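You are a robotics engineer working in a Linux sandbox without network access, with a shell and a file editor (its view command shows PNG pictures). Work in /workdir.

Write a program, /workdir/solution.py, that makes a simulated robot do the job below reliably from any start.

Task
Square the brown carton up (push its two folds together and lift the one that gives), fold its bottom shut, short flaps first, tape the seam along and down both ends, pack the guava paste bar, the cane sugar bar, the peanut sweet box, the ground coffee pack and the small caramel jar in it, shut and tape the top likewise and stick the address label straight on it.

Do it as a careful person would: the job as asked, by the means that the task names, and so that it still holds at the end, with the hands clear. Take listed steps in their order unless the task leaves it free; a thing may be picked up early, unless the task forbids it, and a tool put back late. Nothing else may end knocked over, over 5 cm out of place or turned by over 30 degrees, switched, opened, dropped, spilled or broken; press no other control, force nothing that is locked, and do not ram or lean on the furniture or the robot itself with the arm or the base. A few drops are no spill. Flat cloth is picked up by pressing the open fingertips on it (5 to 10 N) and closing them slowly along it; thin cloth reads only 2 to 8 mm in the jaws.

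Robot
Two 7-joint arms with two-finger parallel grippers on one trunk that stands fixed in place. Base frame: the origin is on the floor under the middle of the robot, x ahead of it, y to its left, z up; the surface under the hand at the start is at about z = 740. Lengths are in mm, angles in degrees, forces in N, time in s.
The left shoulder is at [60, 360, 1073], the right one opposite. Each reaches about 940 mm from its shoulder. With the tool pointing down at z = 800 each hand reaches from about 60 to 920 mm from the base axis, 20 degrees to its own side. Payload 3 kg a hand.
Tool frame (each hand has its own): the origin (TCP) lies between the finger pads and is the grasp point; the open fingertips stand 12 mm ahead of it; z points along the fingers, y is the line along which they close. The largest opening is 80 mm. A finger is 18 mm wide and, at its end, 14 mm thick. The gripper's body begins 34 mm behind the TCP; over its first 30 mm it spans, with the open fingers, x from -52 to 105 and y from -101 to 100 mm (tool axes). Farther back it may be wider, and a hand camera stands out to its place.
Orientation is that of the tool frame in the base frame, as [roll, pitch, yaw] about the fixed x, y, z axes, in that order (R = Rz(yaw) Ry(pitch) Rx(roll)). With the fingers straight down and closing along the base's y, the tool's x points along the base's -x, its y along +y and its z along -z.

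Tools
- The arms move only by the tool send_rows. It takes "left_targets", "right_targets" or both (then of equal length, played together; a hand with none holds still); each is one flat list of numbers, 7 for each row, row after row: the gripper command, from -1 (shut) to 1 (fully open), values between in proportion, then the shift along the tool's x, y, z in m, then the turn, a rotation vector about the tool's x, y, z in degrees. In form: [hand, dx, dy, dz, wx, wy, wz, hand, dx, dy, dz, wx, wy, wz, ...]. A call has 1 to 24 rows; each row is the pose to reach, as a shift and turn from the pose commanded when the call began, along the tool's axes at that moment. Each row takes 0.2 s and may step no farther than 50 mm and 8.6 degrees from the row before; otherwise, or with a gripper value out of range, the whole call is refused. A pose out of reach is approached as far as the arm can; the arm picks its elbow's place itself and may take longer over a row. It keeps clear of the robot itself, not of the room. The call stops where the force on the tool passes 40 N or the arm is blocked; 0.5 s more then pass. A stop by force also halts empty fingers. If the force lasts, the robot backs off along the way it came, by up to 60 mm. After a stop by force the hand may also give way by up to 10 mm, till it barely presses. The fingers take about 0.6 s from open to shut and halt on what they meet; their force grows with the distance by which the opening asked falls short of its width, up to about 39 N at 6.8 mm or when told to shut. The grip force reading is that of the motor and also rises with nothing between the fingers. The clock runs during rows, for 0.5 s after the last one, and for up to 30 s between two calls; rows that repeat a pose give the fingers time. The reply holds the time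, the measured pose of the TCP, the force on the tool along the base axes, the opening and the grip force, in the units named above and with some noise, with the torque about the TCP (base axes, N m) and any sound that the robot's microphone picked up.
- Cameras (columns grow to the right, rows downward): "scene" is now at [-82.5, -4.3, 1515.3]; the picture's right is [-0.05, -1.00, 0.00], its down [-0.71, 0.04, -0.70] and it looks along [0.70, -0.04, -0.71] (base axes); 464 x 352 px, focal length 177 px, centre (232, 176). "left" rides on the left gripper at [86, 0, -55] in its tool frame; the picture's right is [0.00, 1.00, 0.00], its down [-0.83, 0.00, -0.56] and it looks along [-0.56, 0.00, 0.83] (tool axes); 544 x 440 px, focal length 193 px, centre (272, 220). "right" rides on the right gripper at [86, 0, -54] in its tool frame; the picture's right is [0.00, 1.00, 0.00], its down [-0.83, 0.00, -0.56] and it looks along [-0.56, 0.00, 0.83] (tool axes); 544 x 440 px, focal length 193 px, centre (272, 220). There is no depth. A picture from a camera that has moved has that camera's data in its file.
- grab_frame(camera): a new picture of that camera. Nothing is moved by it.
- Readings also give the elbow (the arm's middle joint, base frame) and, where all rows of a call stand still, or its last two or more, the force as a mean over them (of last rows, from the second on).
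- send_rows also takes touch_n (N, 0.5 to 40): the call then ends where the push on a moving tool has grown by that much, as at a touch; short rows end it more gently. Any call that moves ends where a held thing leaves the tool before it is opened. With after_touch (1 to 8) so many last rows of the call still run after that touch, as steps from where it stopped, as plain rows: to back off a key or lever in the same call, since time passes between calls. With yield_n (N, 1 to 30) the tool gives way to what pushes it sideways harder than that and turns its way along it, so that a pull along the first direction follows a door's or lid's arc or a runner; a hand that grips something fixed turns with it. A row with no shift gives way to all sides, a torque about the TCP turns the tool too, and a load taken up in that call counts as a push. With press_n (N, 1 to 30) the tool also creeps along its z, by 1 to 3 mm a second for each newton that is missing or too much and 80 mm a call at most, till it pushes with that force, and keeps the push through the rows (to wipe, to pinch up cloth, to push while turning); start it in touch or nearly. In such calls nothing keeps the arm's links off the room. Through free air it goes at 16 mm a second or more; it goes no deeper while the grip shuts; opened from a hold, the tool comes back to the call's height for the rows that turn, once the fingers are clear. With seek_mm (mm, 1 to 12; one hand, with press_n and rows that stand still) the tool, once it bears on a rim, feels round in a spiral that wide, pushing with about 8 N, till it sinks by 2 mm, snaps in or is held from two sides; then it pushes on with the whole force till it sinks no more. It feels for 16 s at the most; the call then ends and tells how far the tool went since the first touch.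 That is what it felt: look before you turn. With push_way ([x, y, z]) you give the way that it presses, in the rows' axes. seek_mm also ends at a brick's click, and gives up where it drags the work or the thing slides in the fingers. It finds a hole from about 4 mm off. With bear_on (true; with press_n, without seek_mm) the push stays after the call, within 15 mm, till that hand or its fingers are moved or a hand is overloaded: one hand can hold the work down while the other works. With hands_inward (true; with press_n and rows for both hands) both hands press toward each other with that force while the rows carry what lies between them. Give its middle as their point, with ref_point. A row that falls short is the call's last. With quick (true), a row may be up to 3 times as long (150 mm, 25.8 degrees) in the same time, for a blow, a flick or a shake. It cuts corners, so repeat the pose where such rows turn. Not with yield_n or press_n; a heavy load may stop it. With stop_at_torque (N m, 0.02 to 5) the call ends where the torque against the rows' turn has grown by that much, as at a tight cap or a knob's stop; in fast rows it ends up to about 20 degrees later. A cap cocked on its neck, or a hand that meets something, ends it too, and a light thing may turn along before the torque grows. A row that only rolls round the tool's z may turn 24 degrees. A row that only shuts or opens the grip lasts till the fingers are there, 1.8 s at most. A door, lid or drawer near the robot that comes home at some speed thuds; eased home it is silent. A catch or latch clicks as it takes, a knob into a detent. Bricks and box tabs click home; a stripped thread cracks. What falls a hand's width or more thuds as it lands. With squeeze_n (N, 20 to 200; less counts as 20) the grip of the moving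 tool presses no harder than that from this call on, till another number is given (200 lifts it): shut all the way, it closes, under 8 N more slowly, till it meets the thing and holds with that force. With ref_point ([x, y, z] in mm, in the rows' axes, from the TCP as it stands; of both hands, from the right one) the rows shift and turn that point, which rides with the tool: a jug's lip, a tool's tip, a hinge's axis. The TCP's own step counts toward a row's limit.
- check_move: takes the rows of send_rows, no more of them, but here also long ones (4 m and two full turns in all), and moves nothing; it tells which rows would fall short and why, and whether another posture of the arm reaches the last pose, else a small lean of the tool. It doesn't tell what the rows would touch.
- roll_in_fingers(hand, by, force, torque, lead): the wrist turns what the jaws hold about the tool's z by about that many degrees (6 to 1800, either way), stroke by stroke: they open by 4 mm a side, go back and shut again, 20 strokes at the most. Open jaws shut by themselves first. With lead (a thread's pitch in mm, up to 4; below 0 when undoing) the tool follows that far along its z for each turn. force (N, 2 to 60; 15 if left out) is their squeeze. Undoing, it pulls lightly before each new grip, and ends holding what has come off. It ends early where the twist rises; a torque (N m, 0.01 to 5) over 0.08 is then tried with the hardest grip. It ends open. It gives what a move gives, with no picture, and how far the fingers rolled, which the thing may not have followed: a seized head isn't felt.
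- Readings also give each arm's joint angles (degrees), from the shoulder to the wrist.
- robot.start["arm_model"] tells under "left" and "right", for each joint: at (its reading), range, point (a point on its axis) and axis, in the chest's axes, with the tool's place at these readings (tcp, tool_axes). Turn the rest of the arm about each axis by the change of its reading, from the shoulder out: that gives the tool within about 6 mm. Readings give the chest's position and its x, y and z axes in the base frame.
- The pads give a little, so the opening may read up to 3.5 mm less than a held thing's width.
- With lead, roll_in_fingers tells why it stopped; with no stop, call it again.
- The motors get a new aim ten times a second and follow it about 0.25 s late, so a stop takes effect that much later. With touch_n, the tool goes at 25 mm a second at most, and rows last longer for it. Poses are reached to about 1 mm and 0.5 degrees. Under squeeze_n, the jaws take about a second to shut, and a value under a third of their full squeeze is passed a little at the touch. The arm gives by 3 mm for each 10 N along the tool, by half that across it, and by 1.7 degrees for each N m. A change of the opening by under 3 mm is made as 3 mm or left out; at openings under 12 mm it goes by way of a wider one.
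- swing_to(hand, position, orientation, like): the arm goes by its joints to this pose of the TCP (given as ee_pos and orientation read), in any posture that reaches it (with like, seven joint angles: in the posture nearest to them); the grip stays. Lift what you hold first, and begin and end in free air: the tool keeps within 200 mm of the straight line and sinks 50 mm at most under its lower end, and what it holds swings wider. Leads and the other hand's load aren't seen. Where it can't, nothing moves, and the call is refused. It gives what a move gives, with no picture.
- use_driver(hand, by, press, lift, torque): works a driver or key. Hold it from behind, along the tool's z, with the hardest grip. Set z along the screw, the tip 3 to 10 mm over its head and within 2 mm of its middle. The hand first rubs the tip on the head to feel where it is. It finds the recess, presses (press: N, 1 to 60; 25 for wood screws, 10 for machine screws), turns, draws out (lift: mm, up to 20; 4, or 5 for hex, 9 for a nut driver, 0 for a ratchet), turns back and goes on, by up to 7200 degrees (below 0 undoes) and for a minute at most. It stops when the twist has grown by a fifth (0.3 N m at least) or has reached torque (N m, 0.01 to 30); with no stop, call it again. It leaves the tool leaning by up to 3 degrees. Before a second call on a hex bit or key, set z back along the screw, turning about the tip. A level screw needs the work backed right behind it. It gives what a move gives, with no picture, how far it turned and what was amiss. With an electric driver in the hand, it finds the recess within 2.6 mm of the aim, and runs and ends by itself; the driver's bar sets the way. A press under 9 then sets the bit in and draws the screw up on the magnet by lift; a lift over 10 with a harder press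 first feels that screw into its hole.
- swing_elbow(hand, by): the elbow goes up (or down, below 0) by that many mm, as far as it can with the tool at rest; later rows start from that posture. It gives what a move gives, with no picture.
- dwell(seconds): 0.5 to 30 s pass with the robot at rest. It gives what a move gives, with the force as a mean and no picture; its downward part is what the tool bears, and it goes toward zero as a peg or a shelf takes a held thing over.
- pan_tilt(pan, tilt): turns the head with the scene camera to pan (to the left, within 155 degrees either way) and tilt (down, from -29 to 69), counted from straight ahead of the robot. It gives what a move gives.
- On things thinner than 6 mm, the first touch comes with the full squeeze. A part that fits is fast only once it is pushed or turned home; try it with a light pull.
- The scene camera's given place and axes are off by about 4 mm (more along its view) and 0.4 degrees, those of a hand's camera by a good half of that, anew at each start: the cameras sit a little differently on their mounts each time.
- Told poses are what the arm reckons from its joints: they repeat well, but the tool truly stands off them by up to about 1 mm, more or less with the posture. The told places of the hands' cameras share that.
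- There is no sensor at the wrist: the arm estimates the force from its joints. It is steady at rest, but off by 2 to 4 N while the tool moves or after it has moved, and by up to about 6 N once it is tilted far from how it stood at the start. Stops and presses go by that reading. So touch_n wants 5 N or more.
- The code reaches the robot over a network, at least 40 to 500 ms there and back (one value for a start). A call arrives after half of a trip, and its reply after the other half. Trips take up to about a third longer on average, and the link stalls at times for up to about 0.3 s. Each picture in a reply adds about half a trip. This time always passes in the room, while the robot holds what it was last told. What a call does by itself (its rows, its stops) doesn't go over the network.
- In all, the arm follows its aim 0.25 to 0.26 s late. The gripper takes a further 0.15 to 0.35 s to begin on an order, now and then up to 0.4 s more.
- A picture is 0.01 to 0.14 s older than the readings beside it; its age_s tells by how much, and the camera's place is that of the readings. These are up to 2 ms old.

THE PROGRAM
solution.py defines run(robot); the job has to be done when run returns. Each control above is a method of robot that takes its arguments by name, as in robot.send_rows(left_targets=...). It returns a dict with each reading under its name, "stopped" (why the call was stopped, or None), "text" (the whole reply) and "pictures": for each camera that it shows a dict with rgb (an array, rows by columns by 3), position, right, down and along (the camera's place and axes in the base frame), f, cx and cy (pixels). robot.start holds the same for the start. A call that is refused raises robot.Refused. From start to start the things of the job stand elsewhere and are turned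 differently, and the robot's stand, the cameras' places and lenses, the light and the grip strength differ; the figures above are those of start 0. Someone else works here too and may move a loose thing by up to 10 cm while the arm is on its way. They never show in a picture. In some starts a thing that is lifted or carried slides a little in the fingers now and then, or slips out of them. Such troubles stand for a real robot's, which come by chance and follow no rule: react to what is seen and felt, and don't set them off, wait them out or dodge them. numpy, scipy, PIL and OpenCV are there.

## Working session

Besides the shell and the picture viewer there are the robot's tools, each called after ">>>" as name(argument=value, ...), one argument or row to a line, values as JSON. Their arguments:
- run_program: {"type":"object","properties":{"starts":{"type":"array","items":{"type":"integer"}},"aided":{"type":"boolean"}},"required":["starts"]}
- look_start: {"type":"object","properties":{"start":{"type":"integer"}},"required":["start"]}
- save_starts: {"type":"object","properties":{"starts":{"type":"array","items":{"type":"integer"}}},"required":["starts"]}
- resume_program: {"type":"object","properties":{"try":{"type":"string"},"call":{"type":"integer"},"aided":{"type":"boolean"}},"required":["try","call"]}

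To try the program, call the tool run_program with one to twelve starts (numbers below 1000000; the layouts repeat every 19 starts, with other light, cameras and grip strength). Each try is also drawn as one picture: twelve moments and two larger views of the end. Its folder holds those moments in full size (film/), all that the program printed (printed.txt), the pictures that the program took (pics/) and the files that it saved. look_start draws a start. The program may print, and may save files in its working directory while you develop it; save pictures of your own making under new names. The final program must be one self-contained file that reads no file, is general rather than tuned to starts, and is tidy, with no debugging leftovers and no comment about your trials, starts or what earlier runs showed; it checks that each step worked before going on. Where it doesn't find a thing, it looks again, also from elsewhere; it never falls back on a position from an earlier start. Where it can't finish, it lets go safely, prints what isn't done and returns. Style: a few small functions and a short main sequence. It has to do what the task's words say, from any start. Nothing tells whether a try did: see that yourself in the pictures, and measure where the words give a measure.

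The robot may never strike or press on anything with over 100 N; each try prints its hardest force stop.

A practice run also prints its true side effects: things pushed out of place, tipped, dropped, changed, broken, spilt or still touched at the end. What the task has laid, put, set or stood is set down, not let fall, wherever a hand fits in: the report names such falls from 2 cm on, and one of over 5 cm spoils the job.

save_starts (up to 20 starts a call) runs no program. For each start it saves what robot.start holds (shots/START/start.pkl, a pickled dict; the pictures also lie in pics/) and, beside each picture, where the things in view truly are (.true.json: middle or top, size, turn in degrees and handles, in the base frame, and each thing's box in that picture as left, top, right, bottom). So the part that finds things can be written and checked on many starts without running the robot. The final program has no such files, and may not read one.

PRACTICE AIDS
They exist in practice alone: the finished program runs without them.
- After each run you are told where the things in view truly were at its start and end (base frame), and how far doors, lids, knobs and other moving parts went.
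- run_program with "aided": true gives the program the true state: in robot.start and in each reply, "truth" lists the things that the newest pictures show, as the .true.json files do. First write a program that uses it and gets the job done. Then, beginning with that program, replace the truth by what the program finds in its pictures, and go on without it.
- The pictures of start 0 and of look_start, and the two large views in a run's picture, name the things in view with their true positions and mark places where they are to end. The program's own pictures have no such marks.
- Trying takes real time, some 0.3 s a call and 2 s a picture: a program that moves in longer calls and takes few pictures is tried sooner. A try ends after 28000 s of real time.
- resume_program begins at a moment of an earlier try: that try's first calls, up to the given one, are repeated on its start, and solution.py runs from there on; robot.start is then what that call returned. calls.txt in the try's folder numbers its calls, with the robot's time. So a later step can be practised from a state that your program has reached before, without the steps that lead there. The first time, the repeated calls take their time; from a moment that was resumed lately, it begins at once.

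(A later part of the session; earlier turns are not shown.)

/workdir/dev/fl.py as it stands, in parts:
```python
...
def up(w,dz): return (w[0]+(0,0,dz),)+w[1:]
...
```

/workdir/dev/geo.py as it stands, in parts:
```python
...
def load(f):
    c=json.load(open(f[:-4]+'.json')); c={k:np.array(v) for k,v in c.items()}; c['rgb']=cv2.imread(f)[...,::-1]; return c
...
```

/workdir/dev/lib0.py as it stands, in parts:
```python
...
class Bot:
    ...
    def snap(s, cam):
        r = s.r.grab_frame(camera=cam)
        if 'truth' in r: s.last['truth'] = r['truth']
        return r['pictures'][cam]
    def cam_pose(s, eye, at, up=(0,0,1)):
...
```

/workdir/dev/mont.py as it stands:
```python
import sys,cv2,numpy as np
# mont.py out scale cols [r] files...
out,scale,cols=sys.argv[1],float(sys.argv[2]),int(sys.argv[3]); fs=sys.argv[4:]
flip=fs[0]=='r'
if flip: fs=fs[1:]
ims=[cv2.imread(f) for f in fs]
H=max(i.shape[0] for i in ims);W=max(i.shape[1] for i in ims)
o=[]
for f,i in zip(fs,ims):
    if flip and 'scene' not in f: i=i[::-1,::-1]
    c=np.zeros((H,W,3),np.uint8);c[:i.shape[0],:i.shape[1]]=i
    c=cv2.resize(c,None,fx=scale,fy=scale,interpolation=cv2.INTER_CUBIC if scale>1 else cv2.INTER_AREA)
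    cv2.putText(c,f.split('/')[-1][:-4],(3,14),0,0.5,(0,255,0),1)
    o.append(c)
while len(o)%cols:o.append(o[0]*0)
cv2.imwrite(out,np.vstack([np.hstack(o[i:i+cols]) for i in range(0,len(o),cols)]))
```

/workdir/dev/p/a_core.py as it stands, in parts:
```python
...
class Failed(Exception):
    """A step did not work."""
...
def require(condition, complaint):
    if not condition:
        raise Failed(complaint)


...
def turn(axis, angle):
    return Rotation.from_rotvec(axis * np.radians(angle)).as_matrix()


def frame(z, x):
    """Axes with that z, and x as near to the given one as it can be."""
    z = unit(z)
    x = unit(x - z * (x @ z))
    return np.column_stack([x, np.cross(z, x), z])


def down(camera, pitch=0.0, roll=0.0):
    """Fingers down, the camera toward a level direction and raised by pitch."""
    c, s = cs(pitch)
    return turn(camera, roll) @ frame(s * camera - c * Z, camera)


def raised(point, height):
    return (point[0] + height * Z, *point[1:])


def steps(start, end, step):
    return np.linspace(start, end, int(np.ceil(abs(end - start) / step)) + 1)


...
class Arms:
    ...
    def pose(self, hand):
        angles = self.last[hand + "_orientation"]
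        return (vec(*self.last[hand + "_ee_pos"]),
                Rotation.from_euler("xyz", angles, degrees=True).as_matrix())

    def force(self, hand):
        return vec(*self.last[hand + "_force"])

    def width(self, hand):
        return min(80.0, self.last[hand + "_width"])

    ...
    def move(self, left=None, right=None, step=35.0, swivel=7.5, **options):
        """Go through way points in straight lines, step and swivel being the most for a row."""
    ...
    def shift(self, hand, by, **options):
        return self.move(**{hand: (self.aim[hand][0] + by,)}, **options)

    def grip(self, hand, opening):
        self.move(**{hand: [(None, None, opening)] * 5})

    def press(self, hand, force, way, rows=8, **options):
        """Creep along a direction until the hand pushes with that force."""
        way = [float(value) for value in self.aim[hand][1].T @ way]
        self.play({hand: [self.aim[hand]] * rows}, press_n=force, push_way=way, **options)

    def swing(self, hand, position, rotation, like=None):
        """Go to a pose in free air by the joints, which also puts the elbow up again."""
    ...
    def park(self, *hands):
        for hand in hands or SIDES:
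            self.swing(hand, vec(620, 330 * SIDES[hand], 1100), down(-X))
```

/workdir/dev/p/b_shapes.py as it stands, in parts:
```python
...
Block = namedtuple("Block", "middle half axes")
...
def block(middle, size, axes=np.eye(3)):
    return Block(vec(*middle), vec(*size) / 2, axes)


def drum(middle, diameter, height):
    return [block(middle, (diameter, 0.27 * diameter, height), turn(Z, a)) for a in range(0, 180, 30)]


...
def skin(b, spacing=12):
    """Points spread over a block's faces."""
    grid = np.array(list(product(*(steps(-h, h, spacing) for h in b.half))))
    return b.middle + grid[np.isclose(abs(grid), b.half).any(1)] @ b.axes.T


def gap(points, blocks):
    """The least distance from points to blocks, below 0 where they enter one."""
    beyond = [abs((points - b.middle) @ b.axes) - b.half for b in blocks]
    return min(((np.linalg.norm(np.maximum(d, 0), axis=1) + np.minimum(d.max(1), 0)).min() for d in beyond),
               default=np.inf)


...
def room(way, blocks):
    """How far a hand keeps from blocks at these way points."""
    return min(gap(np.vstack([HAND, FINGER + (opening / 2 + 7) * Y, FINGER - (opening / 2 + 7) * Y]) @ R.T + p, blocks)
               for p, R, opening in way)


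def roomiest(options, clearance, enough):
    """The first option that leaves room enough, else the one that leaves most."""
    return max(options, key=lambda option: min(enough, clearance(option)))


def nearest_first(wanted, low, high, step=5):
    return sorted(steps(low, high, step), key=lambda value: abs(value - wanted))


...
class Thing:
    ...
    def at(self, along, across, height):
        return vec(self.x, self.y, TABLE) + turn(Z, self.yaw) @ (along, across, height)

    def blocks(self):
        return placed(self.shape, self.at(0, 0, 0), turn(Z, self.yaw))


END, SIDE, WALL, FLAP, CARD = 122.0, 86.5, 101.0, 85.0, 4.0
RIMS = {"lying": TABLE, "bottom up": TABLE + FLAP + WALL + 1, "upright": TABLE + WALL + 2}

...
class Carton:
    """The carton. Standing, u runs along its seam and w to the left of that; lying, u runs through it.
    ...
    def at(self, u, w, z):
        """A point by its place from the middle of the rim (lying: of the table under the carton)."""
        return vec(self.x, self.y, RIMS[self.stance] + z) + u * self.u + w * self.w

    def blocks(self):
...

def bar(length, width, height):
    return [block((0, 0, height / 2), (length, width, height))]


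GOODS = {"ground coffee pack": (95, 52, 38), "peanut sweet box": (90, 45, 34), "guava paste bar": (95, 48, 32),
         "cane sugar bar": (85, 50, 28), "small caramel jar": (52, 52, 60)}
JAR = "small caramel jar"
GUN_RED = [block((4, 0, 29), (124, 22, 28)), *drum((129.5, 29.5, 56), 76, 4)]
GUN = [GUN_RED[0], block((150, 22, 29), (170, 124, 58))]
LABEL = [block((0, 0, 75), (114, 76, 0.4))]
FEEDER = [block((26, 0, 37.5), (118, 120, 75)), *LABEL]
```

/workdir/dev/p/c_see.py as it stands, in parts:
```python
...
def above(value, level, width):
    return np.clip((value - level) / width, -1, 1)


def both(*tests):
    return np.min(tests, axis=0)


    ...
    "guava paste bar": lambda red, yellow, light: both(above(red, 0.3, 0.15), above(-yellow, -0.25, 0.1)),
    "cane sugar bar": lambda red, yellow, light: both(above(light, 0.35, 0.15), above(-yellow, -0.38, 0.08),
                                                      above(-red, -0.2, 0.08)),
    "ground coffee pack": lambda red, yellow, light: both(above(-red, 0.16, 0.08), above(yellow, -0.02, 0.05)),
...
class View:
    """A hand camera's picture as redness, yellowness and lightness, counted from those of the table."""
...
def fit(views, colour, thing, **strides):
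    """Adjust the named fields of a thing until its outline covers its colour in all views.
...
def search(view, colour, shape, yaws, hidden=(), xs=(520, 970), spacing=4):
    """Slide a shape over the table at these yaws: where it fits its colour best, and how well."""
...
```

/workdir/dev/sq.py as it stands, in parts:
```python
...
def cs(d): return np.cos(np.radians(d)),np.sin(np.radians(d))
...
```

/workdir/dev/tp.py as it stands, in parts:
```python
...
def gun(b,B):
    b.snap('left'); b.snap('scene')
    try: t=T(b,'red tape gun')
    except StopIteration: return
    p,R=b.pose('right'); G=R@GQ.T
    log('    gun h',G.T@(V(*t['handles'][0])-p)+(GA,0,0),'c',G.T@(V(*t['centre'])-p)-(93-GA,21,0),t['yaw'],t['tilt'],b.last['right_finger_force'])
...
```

```bash
cd /workdir; ls runs/077_start36 runs/077_start36/pics | tr '\n' ' '; echo; python3 - <<'E'
import cv2,glob,json,numpy as np
for f in sorted(glob.glob('/workdir/runs/07[78]_start36/pics/*left.png'))[:14]:
    im=cv2.imread(f); c=json.load(open(f[:-4]+'.json'))
    print(f[-28:],np.round(c['position']),np.round(c['along'],2),im[400:430,200:340].mean((0,1)).round(),im.mean((0,1)).round())
E
grep -n "flip(" -r runs/075_start36/*.py runs/075_start36/*.txt 2>/dev/null | head -3; head -c 1500 runs/075_start36/log.txt
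```

```text
runs/077_start36: calls.txt film film.png log.txt pics printed.txt solution.py  runs/077_start36/pics: 223_scene.json 223_scene.png 230_left.json 230_left.png 234_left.json 234_left.png 236_left.json 236_left.png 237_scene.json 237_scene.png 240_left.json 240_left.png 241_scene.json 241_scene.png 248_left.json 248_left.png 250_left.json 250_left.png 252_left.json 252_left.png 253_scene.json 253_scene.png 256_left.json 256_left.png 257_scene.json 257_scene.png 264_left.json 264_left.png 267_left.json 267_left.png 270_left.json 270_left.png 271_scene.json 271_scene.png 274_left.json 274_left.png 275_scene.json 275_scene.png 282_scene.json 282_scene.png 283_left.json 283_left.png 284_right.json 284_right.png 
77_start36/pics/230_left.png [ 774.  395. 1116.] [-0.4   0.1  -0.91] [156. 185. 203.] [ 92. 119. 146.]
77_start36/pics/234_left.png [694.  -9. 931.] [-0.04 -0.55 -0.83] [158. 185. 204.] [ 68.  95. 119.]
77_start36/pics/236_left.png [694. -10. 860.] [-0.04 -0.55 -0.83] [118. 148. 173.] [40. 60. 78.]
77_start36/pics/240_left.png [ 694.  -11. 1060.] [-0.04 -0.55 -0.83] [188. 206. 221.] [ 85. 110. 135.]
77_start36/pics/248_left.png [ 850.  496. 1112.] [-0.18 -0.37 -0.91] [229. 245. 255.] [ 97. 122. 150.]
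77_start36/pics/250_left.png [645.  42. 928.] [-0.55 -0.02 -0.83] [177. 201. 220.] [ 74. 101. 130.]
77_start36/pics/252_left.png [645.  42. 859.] [-0.55 -0.02 -0.83] [137. 166. 189.] [38. 56. 75.]
77_start36/pics/256_left.png [ 644.   42. 1060.] [-0.55 -0.02 -0.83] [224. 244. 255.] [115. 144. 173.]
77_start36/pics/264_left.png [ 908.  239. 1118.] [-0.11  0.1  -0.99] [160. 185. 203.] [ 97. 122. 151.]
77_start36/pics/267_left.png [682.  29. 934.] [-0.11 -0.1  -0.99] [173. 196. 214.] [ 64.  89. 123.]
77_start36/pics/270_left.png [682.  29. 865.] [-0.11 -0.1  -0.99] [117. 149. 177.] [41. 59. 81.]
77_start36/pics/274_left.png [ 681.   28. 1065.] [-0.11 -0.1  -0.99] [217. 238. 254.] [100. 128. 159.]
77_start36/pics/283_left.png [ 683.  264. 1038.] [-0.14  0.03 -0.99] [167. 193. 211.] [ 90. 117. 145.]
78_start36/pics/283_left.png [700. 260. 851.] [-0.14  0.03 -0.99] [156. 183. 202.] [ 81. 103. 125.]
runs/075_start36/solution.py:294:def flip(b,B,m):
runs/075_start36/solution.py:313:    flip(b,Box((625.6,-36.8,927),-43),(630,-20))
[q] [ 38  10 -14 112   3  58 -65] [  9  14   8 106  -2  60 -74]
[squeeze] 303.5 l:F[-3  6  1] [598  95 918] r:F[ 2 -5  1] [ 654 -169  917]
       bbf=90.1 bw=92.3 fbf=90.3 lbf=90 lw=87.7 rbf=90 rtf=-0 rw=87.7 body [688.0, 25.0, 877.0] yaw 137.0 tilt 90 inside [629.0, -39.0, 921.0] yaw 137.0 tilt 
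[carried] 306.6 l:F[ 1  5 -1] [707  91 918] r:F[-2 -6  3] [ 553 -130  917]
       bbf=90.1 bw=92.3 fbf=90.2 lbf=90 lw=87.7 rbf=90 rtf=-0 rw=87.7 body [717.0, -22.0, 876.0] yaw 90.0 tilt 90 inside [631.0, -22.0, 921.0] yaw 90.0 tilt 
[q] [  26   36   -5   89    3   55 -114] [ 21  12   4 128  -2  40 -18]
[off] 310.0 l:F[-1  1 -2] [ 719  101 1032] r:F[0 2 0] [ 540 -141 1032]
       bbf=90.1 bw=92.3 fbf=90.2 lbf=90 lw=87.7 rbf=90 rtf=-0 rw=87.7 body [717.0, -24.0, 876.0] yaw 90.0 tilt 90 inside [631.0, -23.0, 921.0] yaw 90.0 tilt 
[q] [  -6   19   10  119   86   78 -138] [   2   22   -5  114   83   88 -136]
[squeeze] 319.6 l:F[-8 14  2] [626 118 850] r:F[  4 -13   2] [ 638 -160  850]
       bw=92.3 fbf=90.2 lbf=90 ltf=0 lw=87.7 rbf=90 rtf=-0 rw=87.7 body [719.0, -23.0, 876.0] yaw 91.0 tilt 90 inside [632.0, -24.0, 921.0] yaw 91.0 tilt 
[carried] 321.6 l:F[-8 15 -2] [625 117 951] r:F[  6 -12   1] [ 638 -160  952]
       bw=92.2 fbf=90.2 lbf=89.9 ltf=0 lw=87.8 rbf=89.9 rtf=-0 rw=87.8 body [719.0, -23.0, 978.0] yaw 91.0 tilt 90 inside [632.0, -24.0, 1023.0] yaw 91.0 tilt 
[carried] 326.2 l:F[-2 12  5] [632 117 952] r:F[  0 -11  -1] [ 631 -158  948]
       bw=92.2 fbf=90.2 lbf=89.9 ltf=0 lw=
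```

```bash
cd /workdir; R=runs/077_start36/pics; python3 dev/mont.py /tmp/m.png 1 3 $R/230_left.png $R/248_left.png $R/283_left.png $R/240_left.png $R/274_left.png $R/284_right.png
```

```text
(no output)
```

View /tmp/m.png

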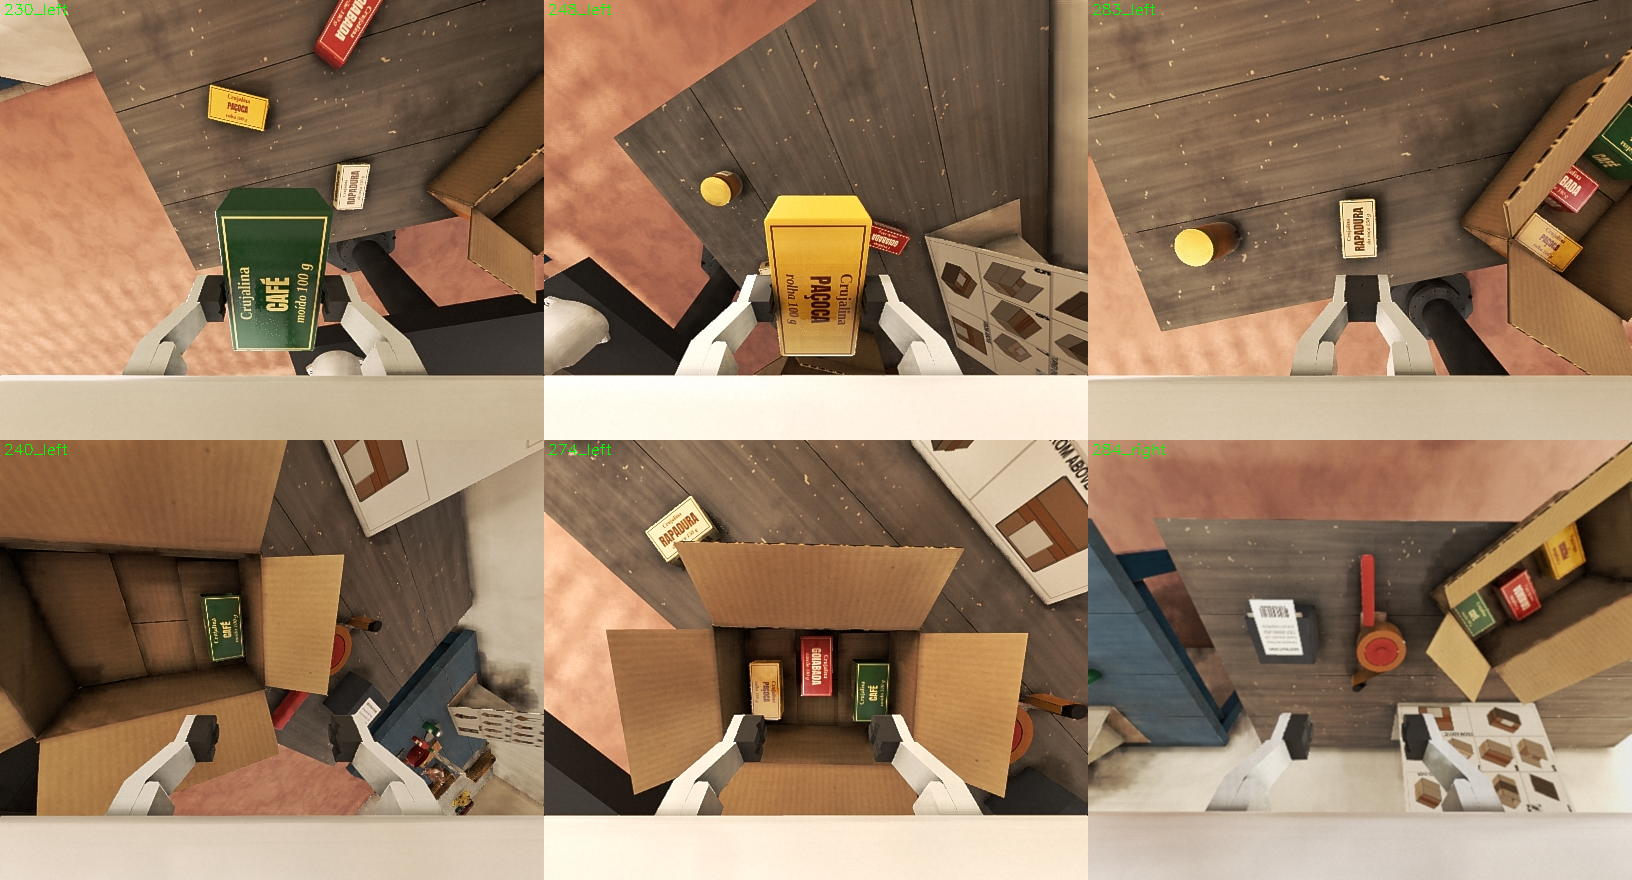

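```bash
cd /workdir/dev/p && python3 - <<'E'
s=open('b_shapes.py').read()
i=s.index('def bar(')
s=s[:i]+'''def bar(length, width, height):
    return [block((0, 0, height / 2), (length, width, height))]


GUN, LABEL = "tape gun", "address label"
COFFEE, PEANUT, GUAVA = "ground coffee pack", "peanut sweet box", "guava paste bar"
CANE, JAR = "cane sugar bar", "small caramel jar"
GOODS = {COFFEE: (95, 52, 38), PEANUT: (90, 45, 34), GUAVA: (95, 48, 32), CANE: (85, 50, 28), JAR: (52, 52, 60)}
HANDLE = block((4, 0, 29), (124, 22, 28))
PAPER = block((0, 0, 75), (114, 76, 0.4))
SOLID = {**{name: bar(*size) for name, size in GOODS.items()}, JAR: drum((0, 0, 30), 52, 60),
         GUN: [HANDLE, block((130, 29, 29), (110, 110, 58)), block((150, -15, 29), (190, 54, 58))],
         LABEL: [PAPER, block((26, 0, 37.5), (118, 120, 75))]}
COLOURED = {**SOLID, JAR: drum((0, 0, 55), 52, 10), LABEL: [PAPER], GUN: [HANDLE, *drum((129.5, 29.5, 56), 76, 4)]}


'''
open('b_shapes.py','w').write(s)
s=open('c_see.py').read()
for a,b in (('"gun"','GUN'),('"label"','LABEL'),('"guava paste bar"','GUAVA'),('"cane sugar bar"','CANE'),('"ground coffee pack"','COFFEE'),('"peanut sweet box"','PEANUT')): s=s.replace(a+':',b+':')
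s=s.replace('''both(above(light, 0.35, 0.15), above(-yellow, -0.38, 0.08),
                                                      above(-red, -0.2, 0.08)),''','''both(above(light, 0.35, 0.15), above(-yellow, -0.38, 0.08),
                                          above(-red, -0.2, 0.08)),''')
open('c_see.py','w').write(s)
E
cat > d_bench.py <<'E'
# ---------------------------------------------------------------- finding things

LOOKOUTS = ((620, 330, 1100), (700, 480, 1060), (700, 200, 1120), (560, 100, 1200))


class Bench(Arms):
    """The arms, with what their cameras have found on the table."""

    def __init__(self, robot):
        super().__init__(robot)
        self.things, self.carton, self.gun_place = {}, None, None

    def view(self, hand):
        return View(self.robot.grab_frame(camera=hand)["pictures"][hand])

    def lookouts(self, *hands):
        """Views of the table from one place after another."""
        for x, y, z in LOOKOUTS:
            for hand in hands:
                place = vec(x, SIDES[hand] * max(y, 200 * (len(hands) - 1)), z)
                if np.linalg.norm(self.aim[hand][0] - place) > 5:
                    self.swing(hand, place, down(-X))
            yield [self.view(hand) for hand in hands]

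    def obstacles(self, *but):
        return [b for name, thing in self.things.items() if name not in but
                for b in replace(thing, shape=SOLID[name]).blocks()]

    def find(self, *names):
        """Look for things that lie on one side of the table."""
        missing = list(names)
        for (view,) in self.lookouts("left" if names[0] in GOODS else "right"):
            for name in list(missing):
                yaws = {JAR: [0], LABEL: range(-60, 61, 10), GUN: range(-180, 180, 10)}.get(name, range(-90, 90, 10))
                hidden = self.carton.blocks() if self.carton else []
                if name == JAR and PEANUT in self.things:
                    hidden += self.things[PEANUT].blocks()
                thing, score = search(view, name, COLOURED[name], yaws, hidden)
                if score > 0.35 and self.refit(name, view, thing):
                    missing.remove(name)
            if not missing:
                return
        raise Failed("not to be seen: " + ", ".join(missing))

    def refit(self, name, view, guess):
        thing, share = fit([view], name, guess, x=8, y=8, yaw=0 if name == JAR else 6)
        if share > 0.6:
            self.things[name] = thing
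        return share > 0.6

    def approach(self, hand, name, grasp):
        """Hover before a thing, seeing that it still lies there. Gives the way point that grasps it."""
        for _ in range(4):
            before = self.things[name]
            p, R, opening = grasp(before)
            hover = p - 130 * R[:, 2]
            self.swing(hand, hover + 90 * Z, R)
            self.move(**{hand: (hover, R, opening)})
            if not self.refit(name, self.view(hand), before):
                self.shift(hand, 90 * Z)
                self.find(name)
            elif np.linalg.norm(self.things[name].at(0, 0, 0) - before.at(0, 0, 0)) < 12:
                return grasp(self.things[name])
        raise Failed(f"the {name} does not stay in its place")

    def find_flat_carton(self):
        for views in self.lookouts(*SIDES):
            guess = max((search(view, "card", bar(272, 412, 12), range(-30, 31, 10)) for view in views),
                        key=lambda result: result[1])[0]
            self.carton, share = fit(views, "card", Carton(guess.x, guess.y, guess.yaw, "lying", 2), x=16, y=16, yaw=6)
            if share > 0.9:
                return self.carton
        raise Failed("the carton is not to be seen")

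    def measure_carton(self, **expected):
        """Look at the carton from both sides, starting from what is expected of it."""
        carton = replace(self.carton, **expected)
        bends = dict(corner=12) if carton.stance == "lying" else dict(near=16, far=16, left=16, right=16)
        for height in (1190, 1250):
            for hand, side in SIDES.items():
                self.swing(hand, vec(600, carton.y + 220 * side, height), down(side * Y, -22))
            carton, share = fit([self.view(hand) for hand in SIDES], "card", carton, x=12, y=12, yaw=6, **bends)
            if share > 0.85:
                self.carton = carton
                return carton
        raise Failed("the carton does not look as it should")


E
cat > e_square.py <<'E'
# ---------------------------------------------------------------- squaring the carton

def at_folds(carton, corner, apart=0):
    """Both hands' fingers against the lying carton's folds while it opens to that corner angle."""
    c, s = cs(corner)
    edge = 120 + 85 * cs(carton.corner)[0] + np.interp(corner, (2, 28, 60), (0, 5, -50)) \
        - np.interp(carton.corner, (2, 28, 60), (0, 5, -50))
    squeeze = np.interp(corner, (8, 20, 45), (15, 3, 1)) - apart
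    height = 7.5 + 170 * s - np.interp(corner, (20, 60), (0, 12))
    return dict(left=(carton.at(0, edge + max(9, 54 - 55 * c / s) - squeeze, 13.5), down(carton.w), 50),
                right=(carton.at(0, edge - 249 - 170 * c - 2 * s + squeeze, max(height, 13.5)), down(-carton.w), 50))


def above_by(ways, height):
    return {hand: raised(way, height) for hand, way in ways.items()}


def in_turn(*ways):
    """Way points for both hands, one after another, as a list for each hand."""
    return {hand: [way[hand] for way in ways] for hand in ways[0]}


def slide_flat(bench):
    """Slide the flat carton under the fingertips to where both hands have room at its folds."""
    def fingertips(carton):
        return {hand: (carton.at(-30, 120 * side, 22.5 - 0.75 * side), down(-carton.u), 60)
                for hand, side in SIDES.items()}

    def clearance(carton):
        return min(room(at_folds(carton, 2, 26).values(), bench.obstacles()),
                   gap(skin(carton_outline(carton), 20), bench.obstacles()))

    goal = roomiest([Carton(586, y, 0, "lying", 2) for y in nearest_first(-45, -150, 100)], clearance, 10)
    for _ in range(4):
        carton = bench.find_flat_carton()
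        if np.hypot(carton.x - goal.x, carton.y - goal.y) < 8 and abs(carton.yaw) < 3:
            return
        bench.move(**in_turn(above_by(fingertips(carton), 140), above_by(fingertips(carton), 12)))
        bench.move(**fingertips(carton), step=4)
        bench.move(**fingertips(goal), step=15, swivel=2)
        bench.move(**above_by(fingertips(goal), 150))
    raise Failed("the flat carton does not follow the fingers")


def carton_outline(carton):
    return Block(carton.at(0, 0, 6), vec(WALL / 2 + FLAP, END + SIDE, 6), turn(Z, carton.yaw))


def open_out(bench):
    """Push the folds together and lift the one that gives until the side walls stand upright."""
    carton = bench.carton
    start = at_folds(carton, carton.corner, 26)
    for hand, (p, R, _) in start.items():
        bench.swing(hand, p + 160 * Z, R)
    bench.move(**in_turn(above_by(start, 30), start))
    bench.move(**at_folds(carton, carton.corner, 14), step=4)
    if carton.corner < 25:
        bench.press("right", 27, carton.w)
        for rise in (8, 12, 20, 25):
            way = (bench.aim["right"][1].T @ carton.w).tolist()
            bench.shift("right", rise * Z, step=rise / 6, press_n=27, push_way=way)
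    for corners_ in (steps(max(30, carton.corner), max(45, carton.corner), 5), steps(max(50, carton.corner), 88, 5)):
        bench.move(**in_turn(*(at_folds(carton, corner) for corner in corners_)), step=48)


def overbend(bench):
    """Pass the upright tube from hand to hand and bend it past square, since the creases spring back."""
    carton = bench.carton
    bench.press("right", 12, -Z, rows=10, bear_on=True)
    middle = (bench.pose("right")[0] - carton.at(0, 0, 0)) @ carton.w + 130
    for hand, place in (("left", middle + 60), ("right", middle - 80)):
        clear = bench.aim[hand][0] + 18 * (SIDES[hand] * carton.w + Z)
        bench.move(**{hand: [(clear,), (vec(*clear[:2], TABLE + 215),), (carton.at(0, place, 215),)]})
        bench.move(**{hand: (carton.at(0, place, 195),)}, step=10)
        bench.press(hand, 12, -Z, bear_on=True)
        require(bench.pose(hand)[0][2] > TABLE + 170, "the carton has not opened")
    bench.move(left=[raised(bench.aim["left"], 40), (carton.at(-30, middle + 330, 280),)])
    top = bench.aim["right"][0]
    bench.move(right=[(top + 170 * (-c * carton.w + (s - 1) * Z),) for c, s in map(cs, steps(92, 138, 2))], press_n=12)
    top = bench.pose("right")[0] - 30 * carton.w
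    bench.move(right=[(top + 45 * Z,), (top + 120 * Z,)], step=10)
    bench.shift("right", 100 * Z)
    bench.carton = replace(carton, y=carton.at(0, middle, 0)[1], corner=88)


def square_up(bench):
    if bench.carton.corner > 2:
        bench.measure_carton()
    if bench.carton.corner < 8:
        slide_flat(bench)
    bench.carton = replace(bench.carton, corner=max(bench.carton.corner, 2.5))
    open_out(bench)
    overbend(bench)
    require(abs(bench.measure_carton().corner - 90) < 12, "the carton has sprung back")


def work_spot(bench):
    """Where the standing carton leaves room for taking the gun and the goods: x, y and yaw."""
    low = gun_in_reach(bench, bench.things[GUN]).at(GRIP, 0, 0)[1] + 262
    high = min((thing.y - 275 for name, thing in bench.things.items() if name in GOODS and thing.x < 760), default=0)
    y = max(low, min(-30, high))
    return dict(x=628, y=y, yaw=-45 + 0.07 * (y + 30))


def stand_up(bench):
    """Take the lying tube by its upper bottom flap and stand it with that end up."""
    carton = bench.carton
    goal = Carton(**work_spot(bench), stance="bottom up")
    p, R = carton.at(-121, -SIDE * cs(carton.corner)[0], 175), frame(carton.u, -carton.w)
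    bench.park("left")
    bench.move(right=[(p - 30 * carton.u + 150 * Z, down(-carton.u), 40), (p + 80 * (Z - carton.u), R),
                      (p - 40 * carton.u,), (p,)])
    bench.grip("right", 0)
    require(bench.width("right") > 1.2, "the flap is not between the fingers")
    bench.shift("right", 170 * Z, step=25)
    hanging = goal.at(0, -SIDE, 158)
    bench.move(right=[(hanging + 60 * Y, down(-Y)), (hanging, down(-goal.u))])
    bench.move(right=(goal.at(0, -SIDE, FLAP - 10),), step=10)
    bench.grip("right", 28)
    bench.shift("right", 120 * Z)
    bench.carton = goal
    bench.measure_carton()


E
cat > f_flaps.py <<'E'
# ---------------------------------------------------------------- the flaps

def on_flap(carton, hand, kind, angle, lean=0.0, radius=66.0, face=1):
    """Fingertips on the outer (1) or inner (-1) face of the long or short flap on that hand's side."""
    if kind == "long":
        out, hinge = SIDES[hand] * carton.w, carton.at(0, SIDES[hand] * SIDE, 0)
    else:
        out, hinge = -SIDES[hand] * carton.u, carton.at(-SIDES[hand] * END, 0, -CARD)
    (c, s), R = cs(angle), down(out, -lean)
    normal = face * (c * out + s * Z)
    return hinge + radius * (c * Z - s * out) + (2 + 9 * abs(normal @ R[:, 0])) * normal - 12 * R[:, 2], R, 50


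def spread(bench, kind):
    """Bend a pair of upright flaps outward so far that they stay there."""
    def inside(angle):
        return {hand: on_flap(bench.carton, hand, kind, angle, face=-1) for hand in SIDES}

    for hand, (p, R, _) in inside(12).items():
        bench.swing(hand, p + vec(0, 60 * SIDES[hand], 130), R)
    bench.move(**in_turn(above_by(inside(12), 70), *map(inside, (12, *range(8, -101, -6)))))
    bench.move(**in_turn(*map(inside, (-80, -60, -40)), above_by(inside(-40), 130)))


def fold_short_flaps(bench):
    """Fold both short flaps in together, past shut, since they spring back half of the way."""
    carton = bench.carton

    def outside(angle):
        lean, radius = np.interp(angle, (0, 60, 105, 135), (0, 12, 15, 2)), np.interp(angle, (0, 90, 135), (68, 58, 50))
        return {hand: on_flap(carton, hand, "short", angle, lean, radius) for hand in SIDES}

    first = min(carton.near, carton.far, 0) - 14
    reach = END + 26 + FLAP * cs(first + 104)[0]
    for hand, (p, R, _) in outside(first).items():
        beside = vec(*carton.at(-SIDES[hand] * reach, 0, 0)[:2], p[2])
        bench.swing(hand, beside + 125 * Z, R)
        bench.move(**{hand: (beside, R, 50)})
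    bench.move(**in_turn(*map(outside, steps(first, 105, 5))))
    bench.move(**in_turn(*map(outside, steps(109, 127, 4))))
    bench.move(**in_turn(*map(outside, range(127, 40, -10)), above_by(outside(45), 60)))
    bench.move(left=(carton.at(-120, 100, 170),), right=(carton.at(120, -150, 170),))


def fold_long_flaps(bench):
    """Hold the short flaps flat with the left fingertips and fold the long flaps over them."""
    carton = bench.carton

    def outside(hand, angle):
        lean, radius = np.interp(angle, (-60, 0, 60), (10, 25, 38)), np.interp(angle, (0, 60), (66, 52))
        return on_flap(carton, hand, "long", angle, lean, radius)

    def fold(hand):
        beside = carton.at(0, 190 * SIDES[hand], 20)
        bench.move(**{hand: [(beside + 110 * Z, *outside(hand, -66)[1:]), (beside,)]})
        for angles in (steps(-66, 0, 6), steps(4, 16, 4), steps(22, 58, 6)):
            bench.move(**{hand: [outside(hand, angle) for angle in angles]})
            require(np.linalg.norm(bench.force(hand)) < 20, "a long flap jams")
        bench.move(**{hand: [outside(hand, angle) for angle in steps(64, 93, 6)]})

    bench.swing("left", carton.at(0, 100, 170), down(carton.w))
    bench.swing("right", carton.at(0, -190, 170), outside("right", -66)[1])
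    bench.move(left=[(carton.at(0, 40, 130), None, 80), (carton.at(0, 40, 55),)])
    bench.move(left=(carton.at(0, 40, 7),), step=8)
    fold("right")
    bench.move(left=[(carton.at(0, 45, 70),), (carton.at(0, 100, 130),)])
    fold("left")
    bench.move(**{hand: [*(outside(hand, angle) for angle in range(80, 10, -10)), (carton.at(0, 150 * side, 170),)]
                  for hand, side in SIDES.items()})


def spread_long_flaps(bench):
    spread(bench, "long")
    carton = bench.measure_carton(left=-50, right=-50)
    require(max(carton.left, carton.right) < -30, "the long flaps do not stay spread")


def spread_short_flaps(bench):
    spread(bench, "short")
    carton = bench.measure_carton(near=-50, far=-50)
    require(max(carton.near, carton.far) < -30, "the short flaps do not stay spread")


def shut_short_flaps(bench):
    fold_short_flaps(bench)
    carton = bench.measure_carton(near=64, far=64)
    require(min(carton.near, carton.far) > 40, "the short flaps do not stay in")


def shut_long_flaps(bench):
    fold_long_flaps(bench)
    carton = bench.measure_carton(near=75, far=75, left=45, right=45)
    require(min(carton.left, carton.right) > 25, "the long flaps do not stay in")


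E
cat > g_tape.py <<'E'
# ---------------------------------------------------------------- the tape

GRIP, GUN_PITCH = 50.0, 26.0
GUN_TO_TOOL = down(X, GUN_PITCH)
ROLLER = GUN_TO_TOOL.T @ vec(233 - GRIP, -31, 0)


def gun_grasp(gun):
    """So pitched that the handle's end rests against the hand and the gun cannot swivel."""
    return gun.at(GRIP, 0, 29), turn(Z, gun.yaw) @ GUN_TO_TOOL, 40


def gun_in_reach(bench, gun):
    """The gun, moved aside just as far as the hand needs beside the label feeder."""
    options = [replace(gun, x=x, y=y) for x, y, _ in (gun.at(0, aside, 0) for aside in (0, *range(10, 41, 5)))]
    return roomiest(options, lambda option: room([gun_grasp(option)], bench.obstacles(GUN)), 6)


E
```

```text
(no output)
```

```bash
cd /workdir; sed -n '/^def main/,/^def run/p' runs/077_start36/solution.py; grep -E "^\[(in|shut)|bar|box|pack" runs/077_start36/log.txt | cut -c1-170 | head -40; sed -n '/^def main/,/^def run/p' runs/076_start36/solution.py;  sed -n '/^def main/,/^def run/p' runs/087_start36/solution.py; grep -E "heard" runs/084_start36/log.txt | cut -c1-200
```

```text
def main(b):
    B=Box((623.5,-28,843),-46)
    pick(b,'ground coffee pack',(712,410),-14,10); drop(b,B,'ground coffee pack',64,-12,798,10,-24)
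    pick(b,'peanut sweet box',(821,438),-116,10); drop(b,B,'peanut sweet box',-64,-12,796,10,24)
    pick(b,'guava paste bar',(888,256),135,26,0,3); drop(b,B,'guava paste bar',0,27,778,26,0)
    pick(b,'cane sugar bar',(648,271),-12,26,0,3); drop(b,B,'cane sugar bar',0,27,803,26,0)
    pick(b,'small caramel jar',(658,490),0,26,0,3); drop(b,B,'small caramel jar',0,-51,803,26,0,-1)
    look(b,B(0,0,220),B(1,1,-50),up=(-1,0,0))
def run(robot):
[shut] t=406.5 l:[711.9 410.2 778.1] F[-2.1 -1.1 -0.2] w50.9
[in] t=422.4 l:[659.7 -82.2 797.6] F[-1.8 -1.3 -2.2] w50.7
       ground coffee pack [666.0, -89.0, 776.0] 44.0 24
       ground coffee pack [674.0, -96.0, 766.0] 44.0 0
[shut] t=436.6 l:[820.5 437.8 774.1] F[-0.7 -0.2 -1.4] w44.6
[in] t=449.3 l:[571.1   9.5 796.8] F[-1.6 -0.4 -2.2] w44.6
       peanut sweet box [567.0, 15.0, 781.0] -136.0 24
       ground coffee pack [674.0, -96.0, 766.0] 44.0 0
       peanut sweet box [560.0, 22.0, 764.0] -136.0 0
       ground coffee pack [674.0, -96.0, 766.0] 44.0 0
[shut] t=464.0 l:[888.  255.9 767.6] F[ 0.3 -0.1 -0.6] w47.9
[in] t=479.7 l:[642.8  -9.  778.3] F[-0.4  0.5 -3.2] w47.9
       guava paste bar [643.0, -9.0, 767.0] -136.0 0
       peanut sweet box [560.0, 22.0, 764.0] -136.0 0
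       ground coffee pack [674.0, -96.0, 766.0] 44.0 0
       guava paste bar [643.0, -9.0, 760.0] -136.0 0
       peanut sweet box [560.0, 22.0, 764.0] -136.0 0
       ground coffee pack [674.0, -96.0, 766.0] 44.0 0
[shut] t=492.5 l:[647.7 271.2 765.3] F[-3.3  0.9 -0.1] w50.0
def main(b):
    B=Box((624,-30,843),-45)
    splay2(b,B,B.w,86.5,0); splay2(b,B,B.u,122,-4); b.home('right'); b.home('left'); b.snap('scene'); ang(b)
def run(robot):
def main(b):
    b.home('right'); b.swing('left',(640,-170,900),frame((0,-.75,-.66),Y))
    b.swing('right',(590,-485,900),LP(40)); b.go(right=[((610,-485,823),None,-.25)]); b.go(right=((647,-485,823),),step=8); lab(b,'at',('right','left'))
    shut(b,'right'); lab(b,'shut',('right','left'))
    b.go(right=((647,-485,850),),step=6); lab(b,'up30',('right','left'))
    b.go(right=((640,-485,900),),step=8); lab(b,'up80',('right','left'))
    b.go(right=((620,-485,960),),step=10); lab(b,'up140',('right','left'))
    b.go(right=((620,-400,960),LP(60)),step=20); lab(b,'60',('right','left'))
def run(robot):
[up] 650.6 roller [134.9  -0.4  -2.5] F [ 2.7  0.7 -2.4] T [ 0.3 -0.8 -0.4] L [-3.6 -2.1 22.5] 21.9 ['heard: rip, rip']
[land] 663.7 roller [118.8   0.   14.3] F [1.4 2.5 6.1] T [ 0.  -0.1  0.2] L [-3.3 -2.4 23.4] 21.9 ['heard: rip']
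[top] 666.6 roller [26.4 -0.2 14.4] F [1.  1.5 7.9] T [-0.2 -0.1 -0.1] L [-2.3 -2.4 22.6] 21.9 ['heard: rip, rip']
[top] 681.0 roller [-115.6   -0.9   14.4] F [1.1 2.  5.7] T [-0.  -0.1 -0. ] L [-7.7 -3.3 20.1] 21.9 ['heard: rip, rip, rip']
[hop] 686.1 roller [-136.8    0.3   -4.1] F [ 0.8 -0.  -2.5] T [0.4 0.1 0.1] L [-3.4 -3.5 19. ] 22.2 ['heard: rip']
[down] 690.9 roller [-131.6   -0.6  -53.4] F [-7.1  1.3 -0.5] T [0.1 0.7 0.2] L [-1.  -2.  20.1] 23.0 ['heard: rip, snap, rip']
[cut] 697.8 roller [-130.3   -1.4  -51.2] F [-3.5 -2.1 -1.9] T [ 0.3  0.3 -0.2] L [-1.5 -1.6 19.9] 22.8 ['heard: snap']
```

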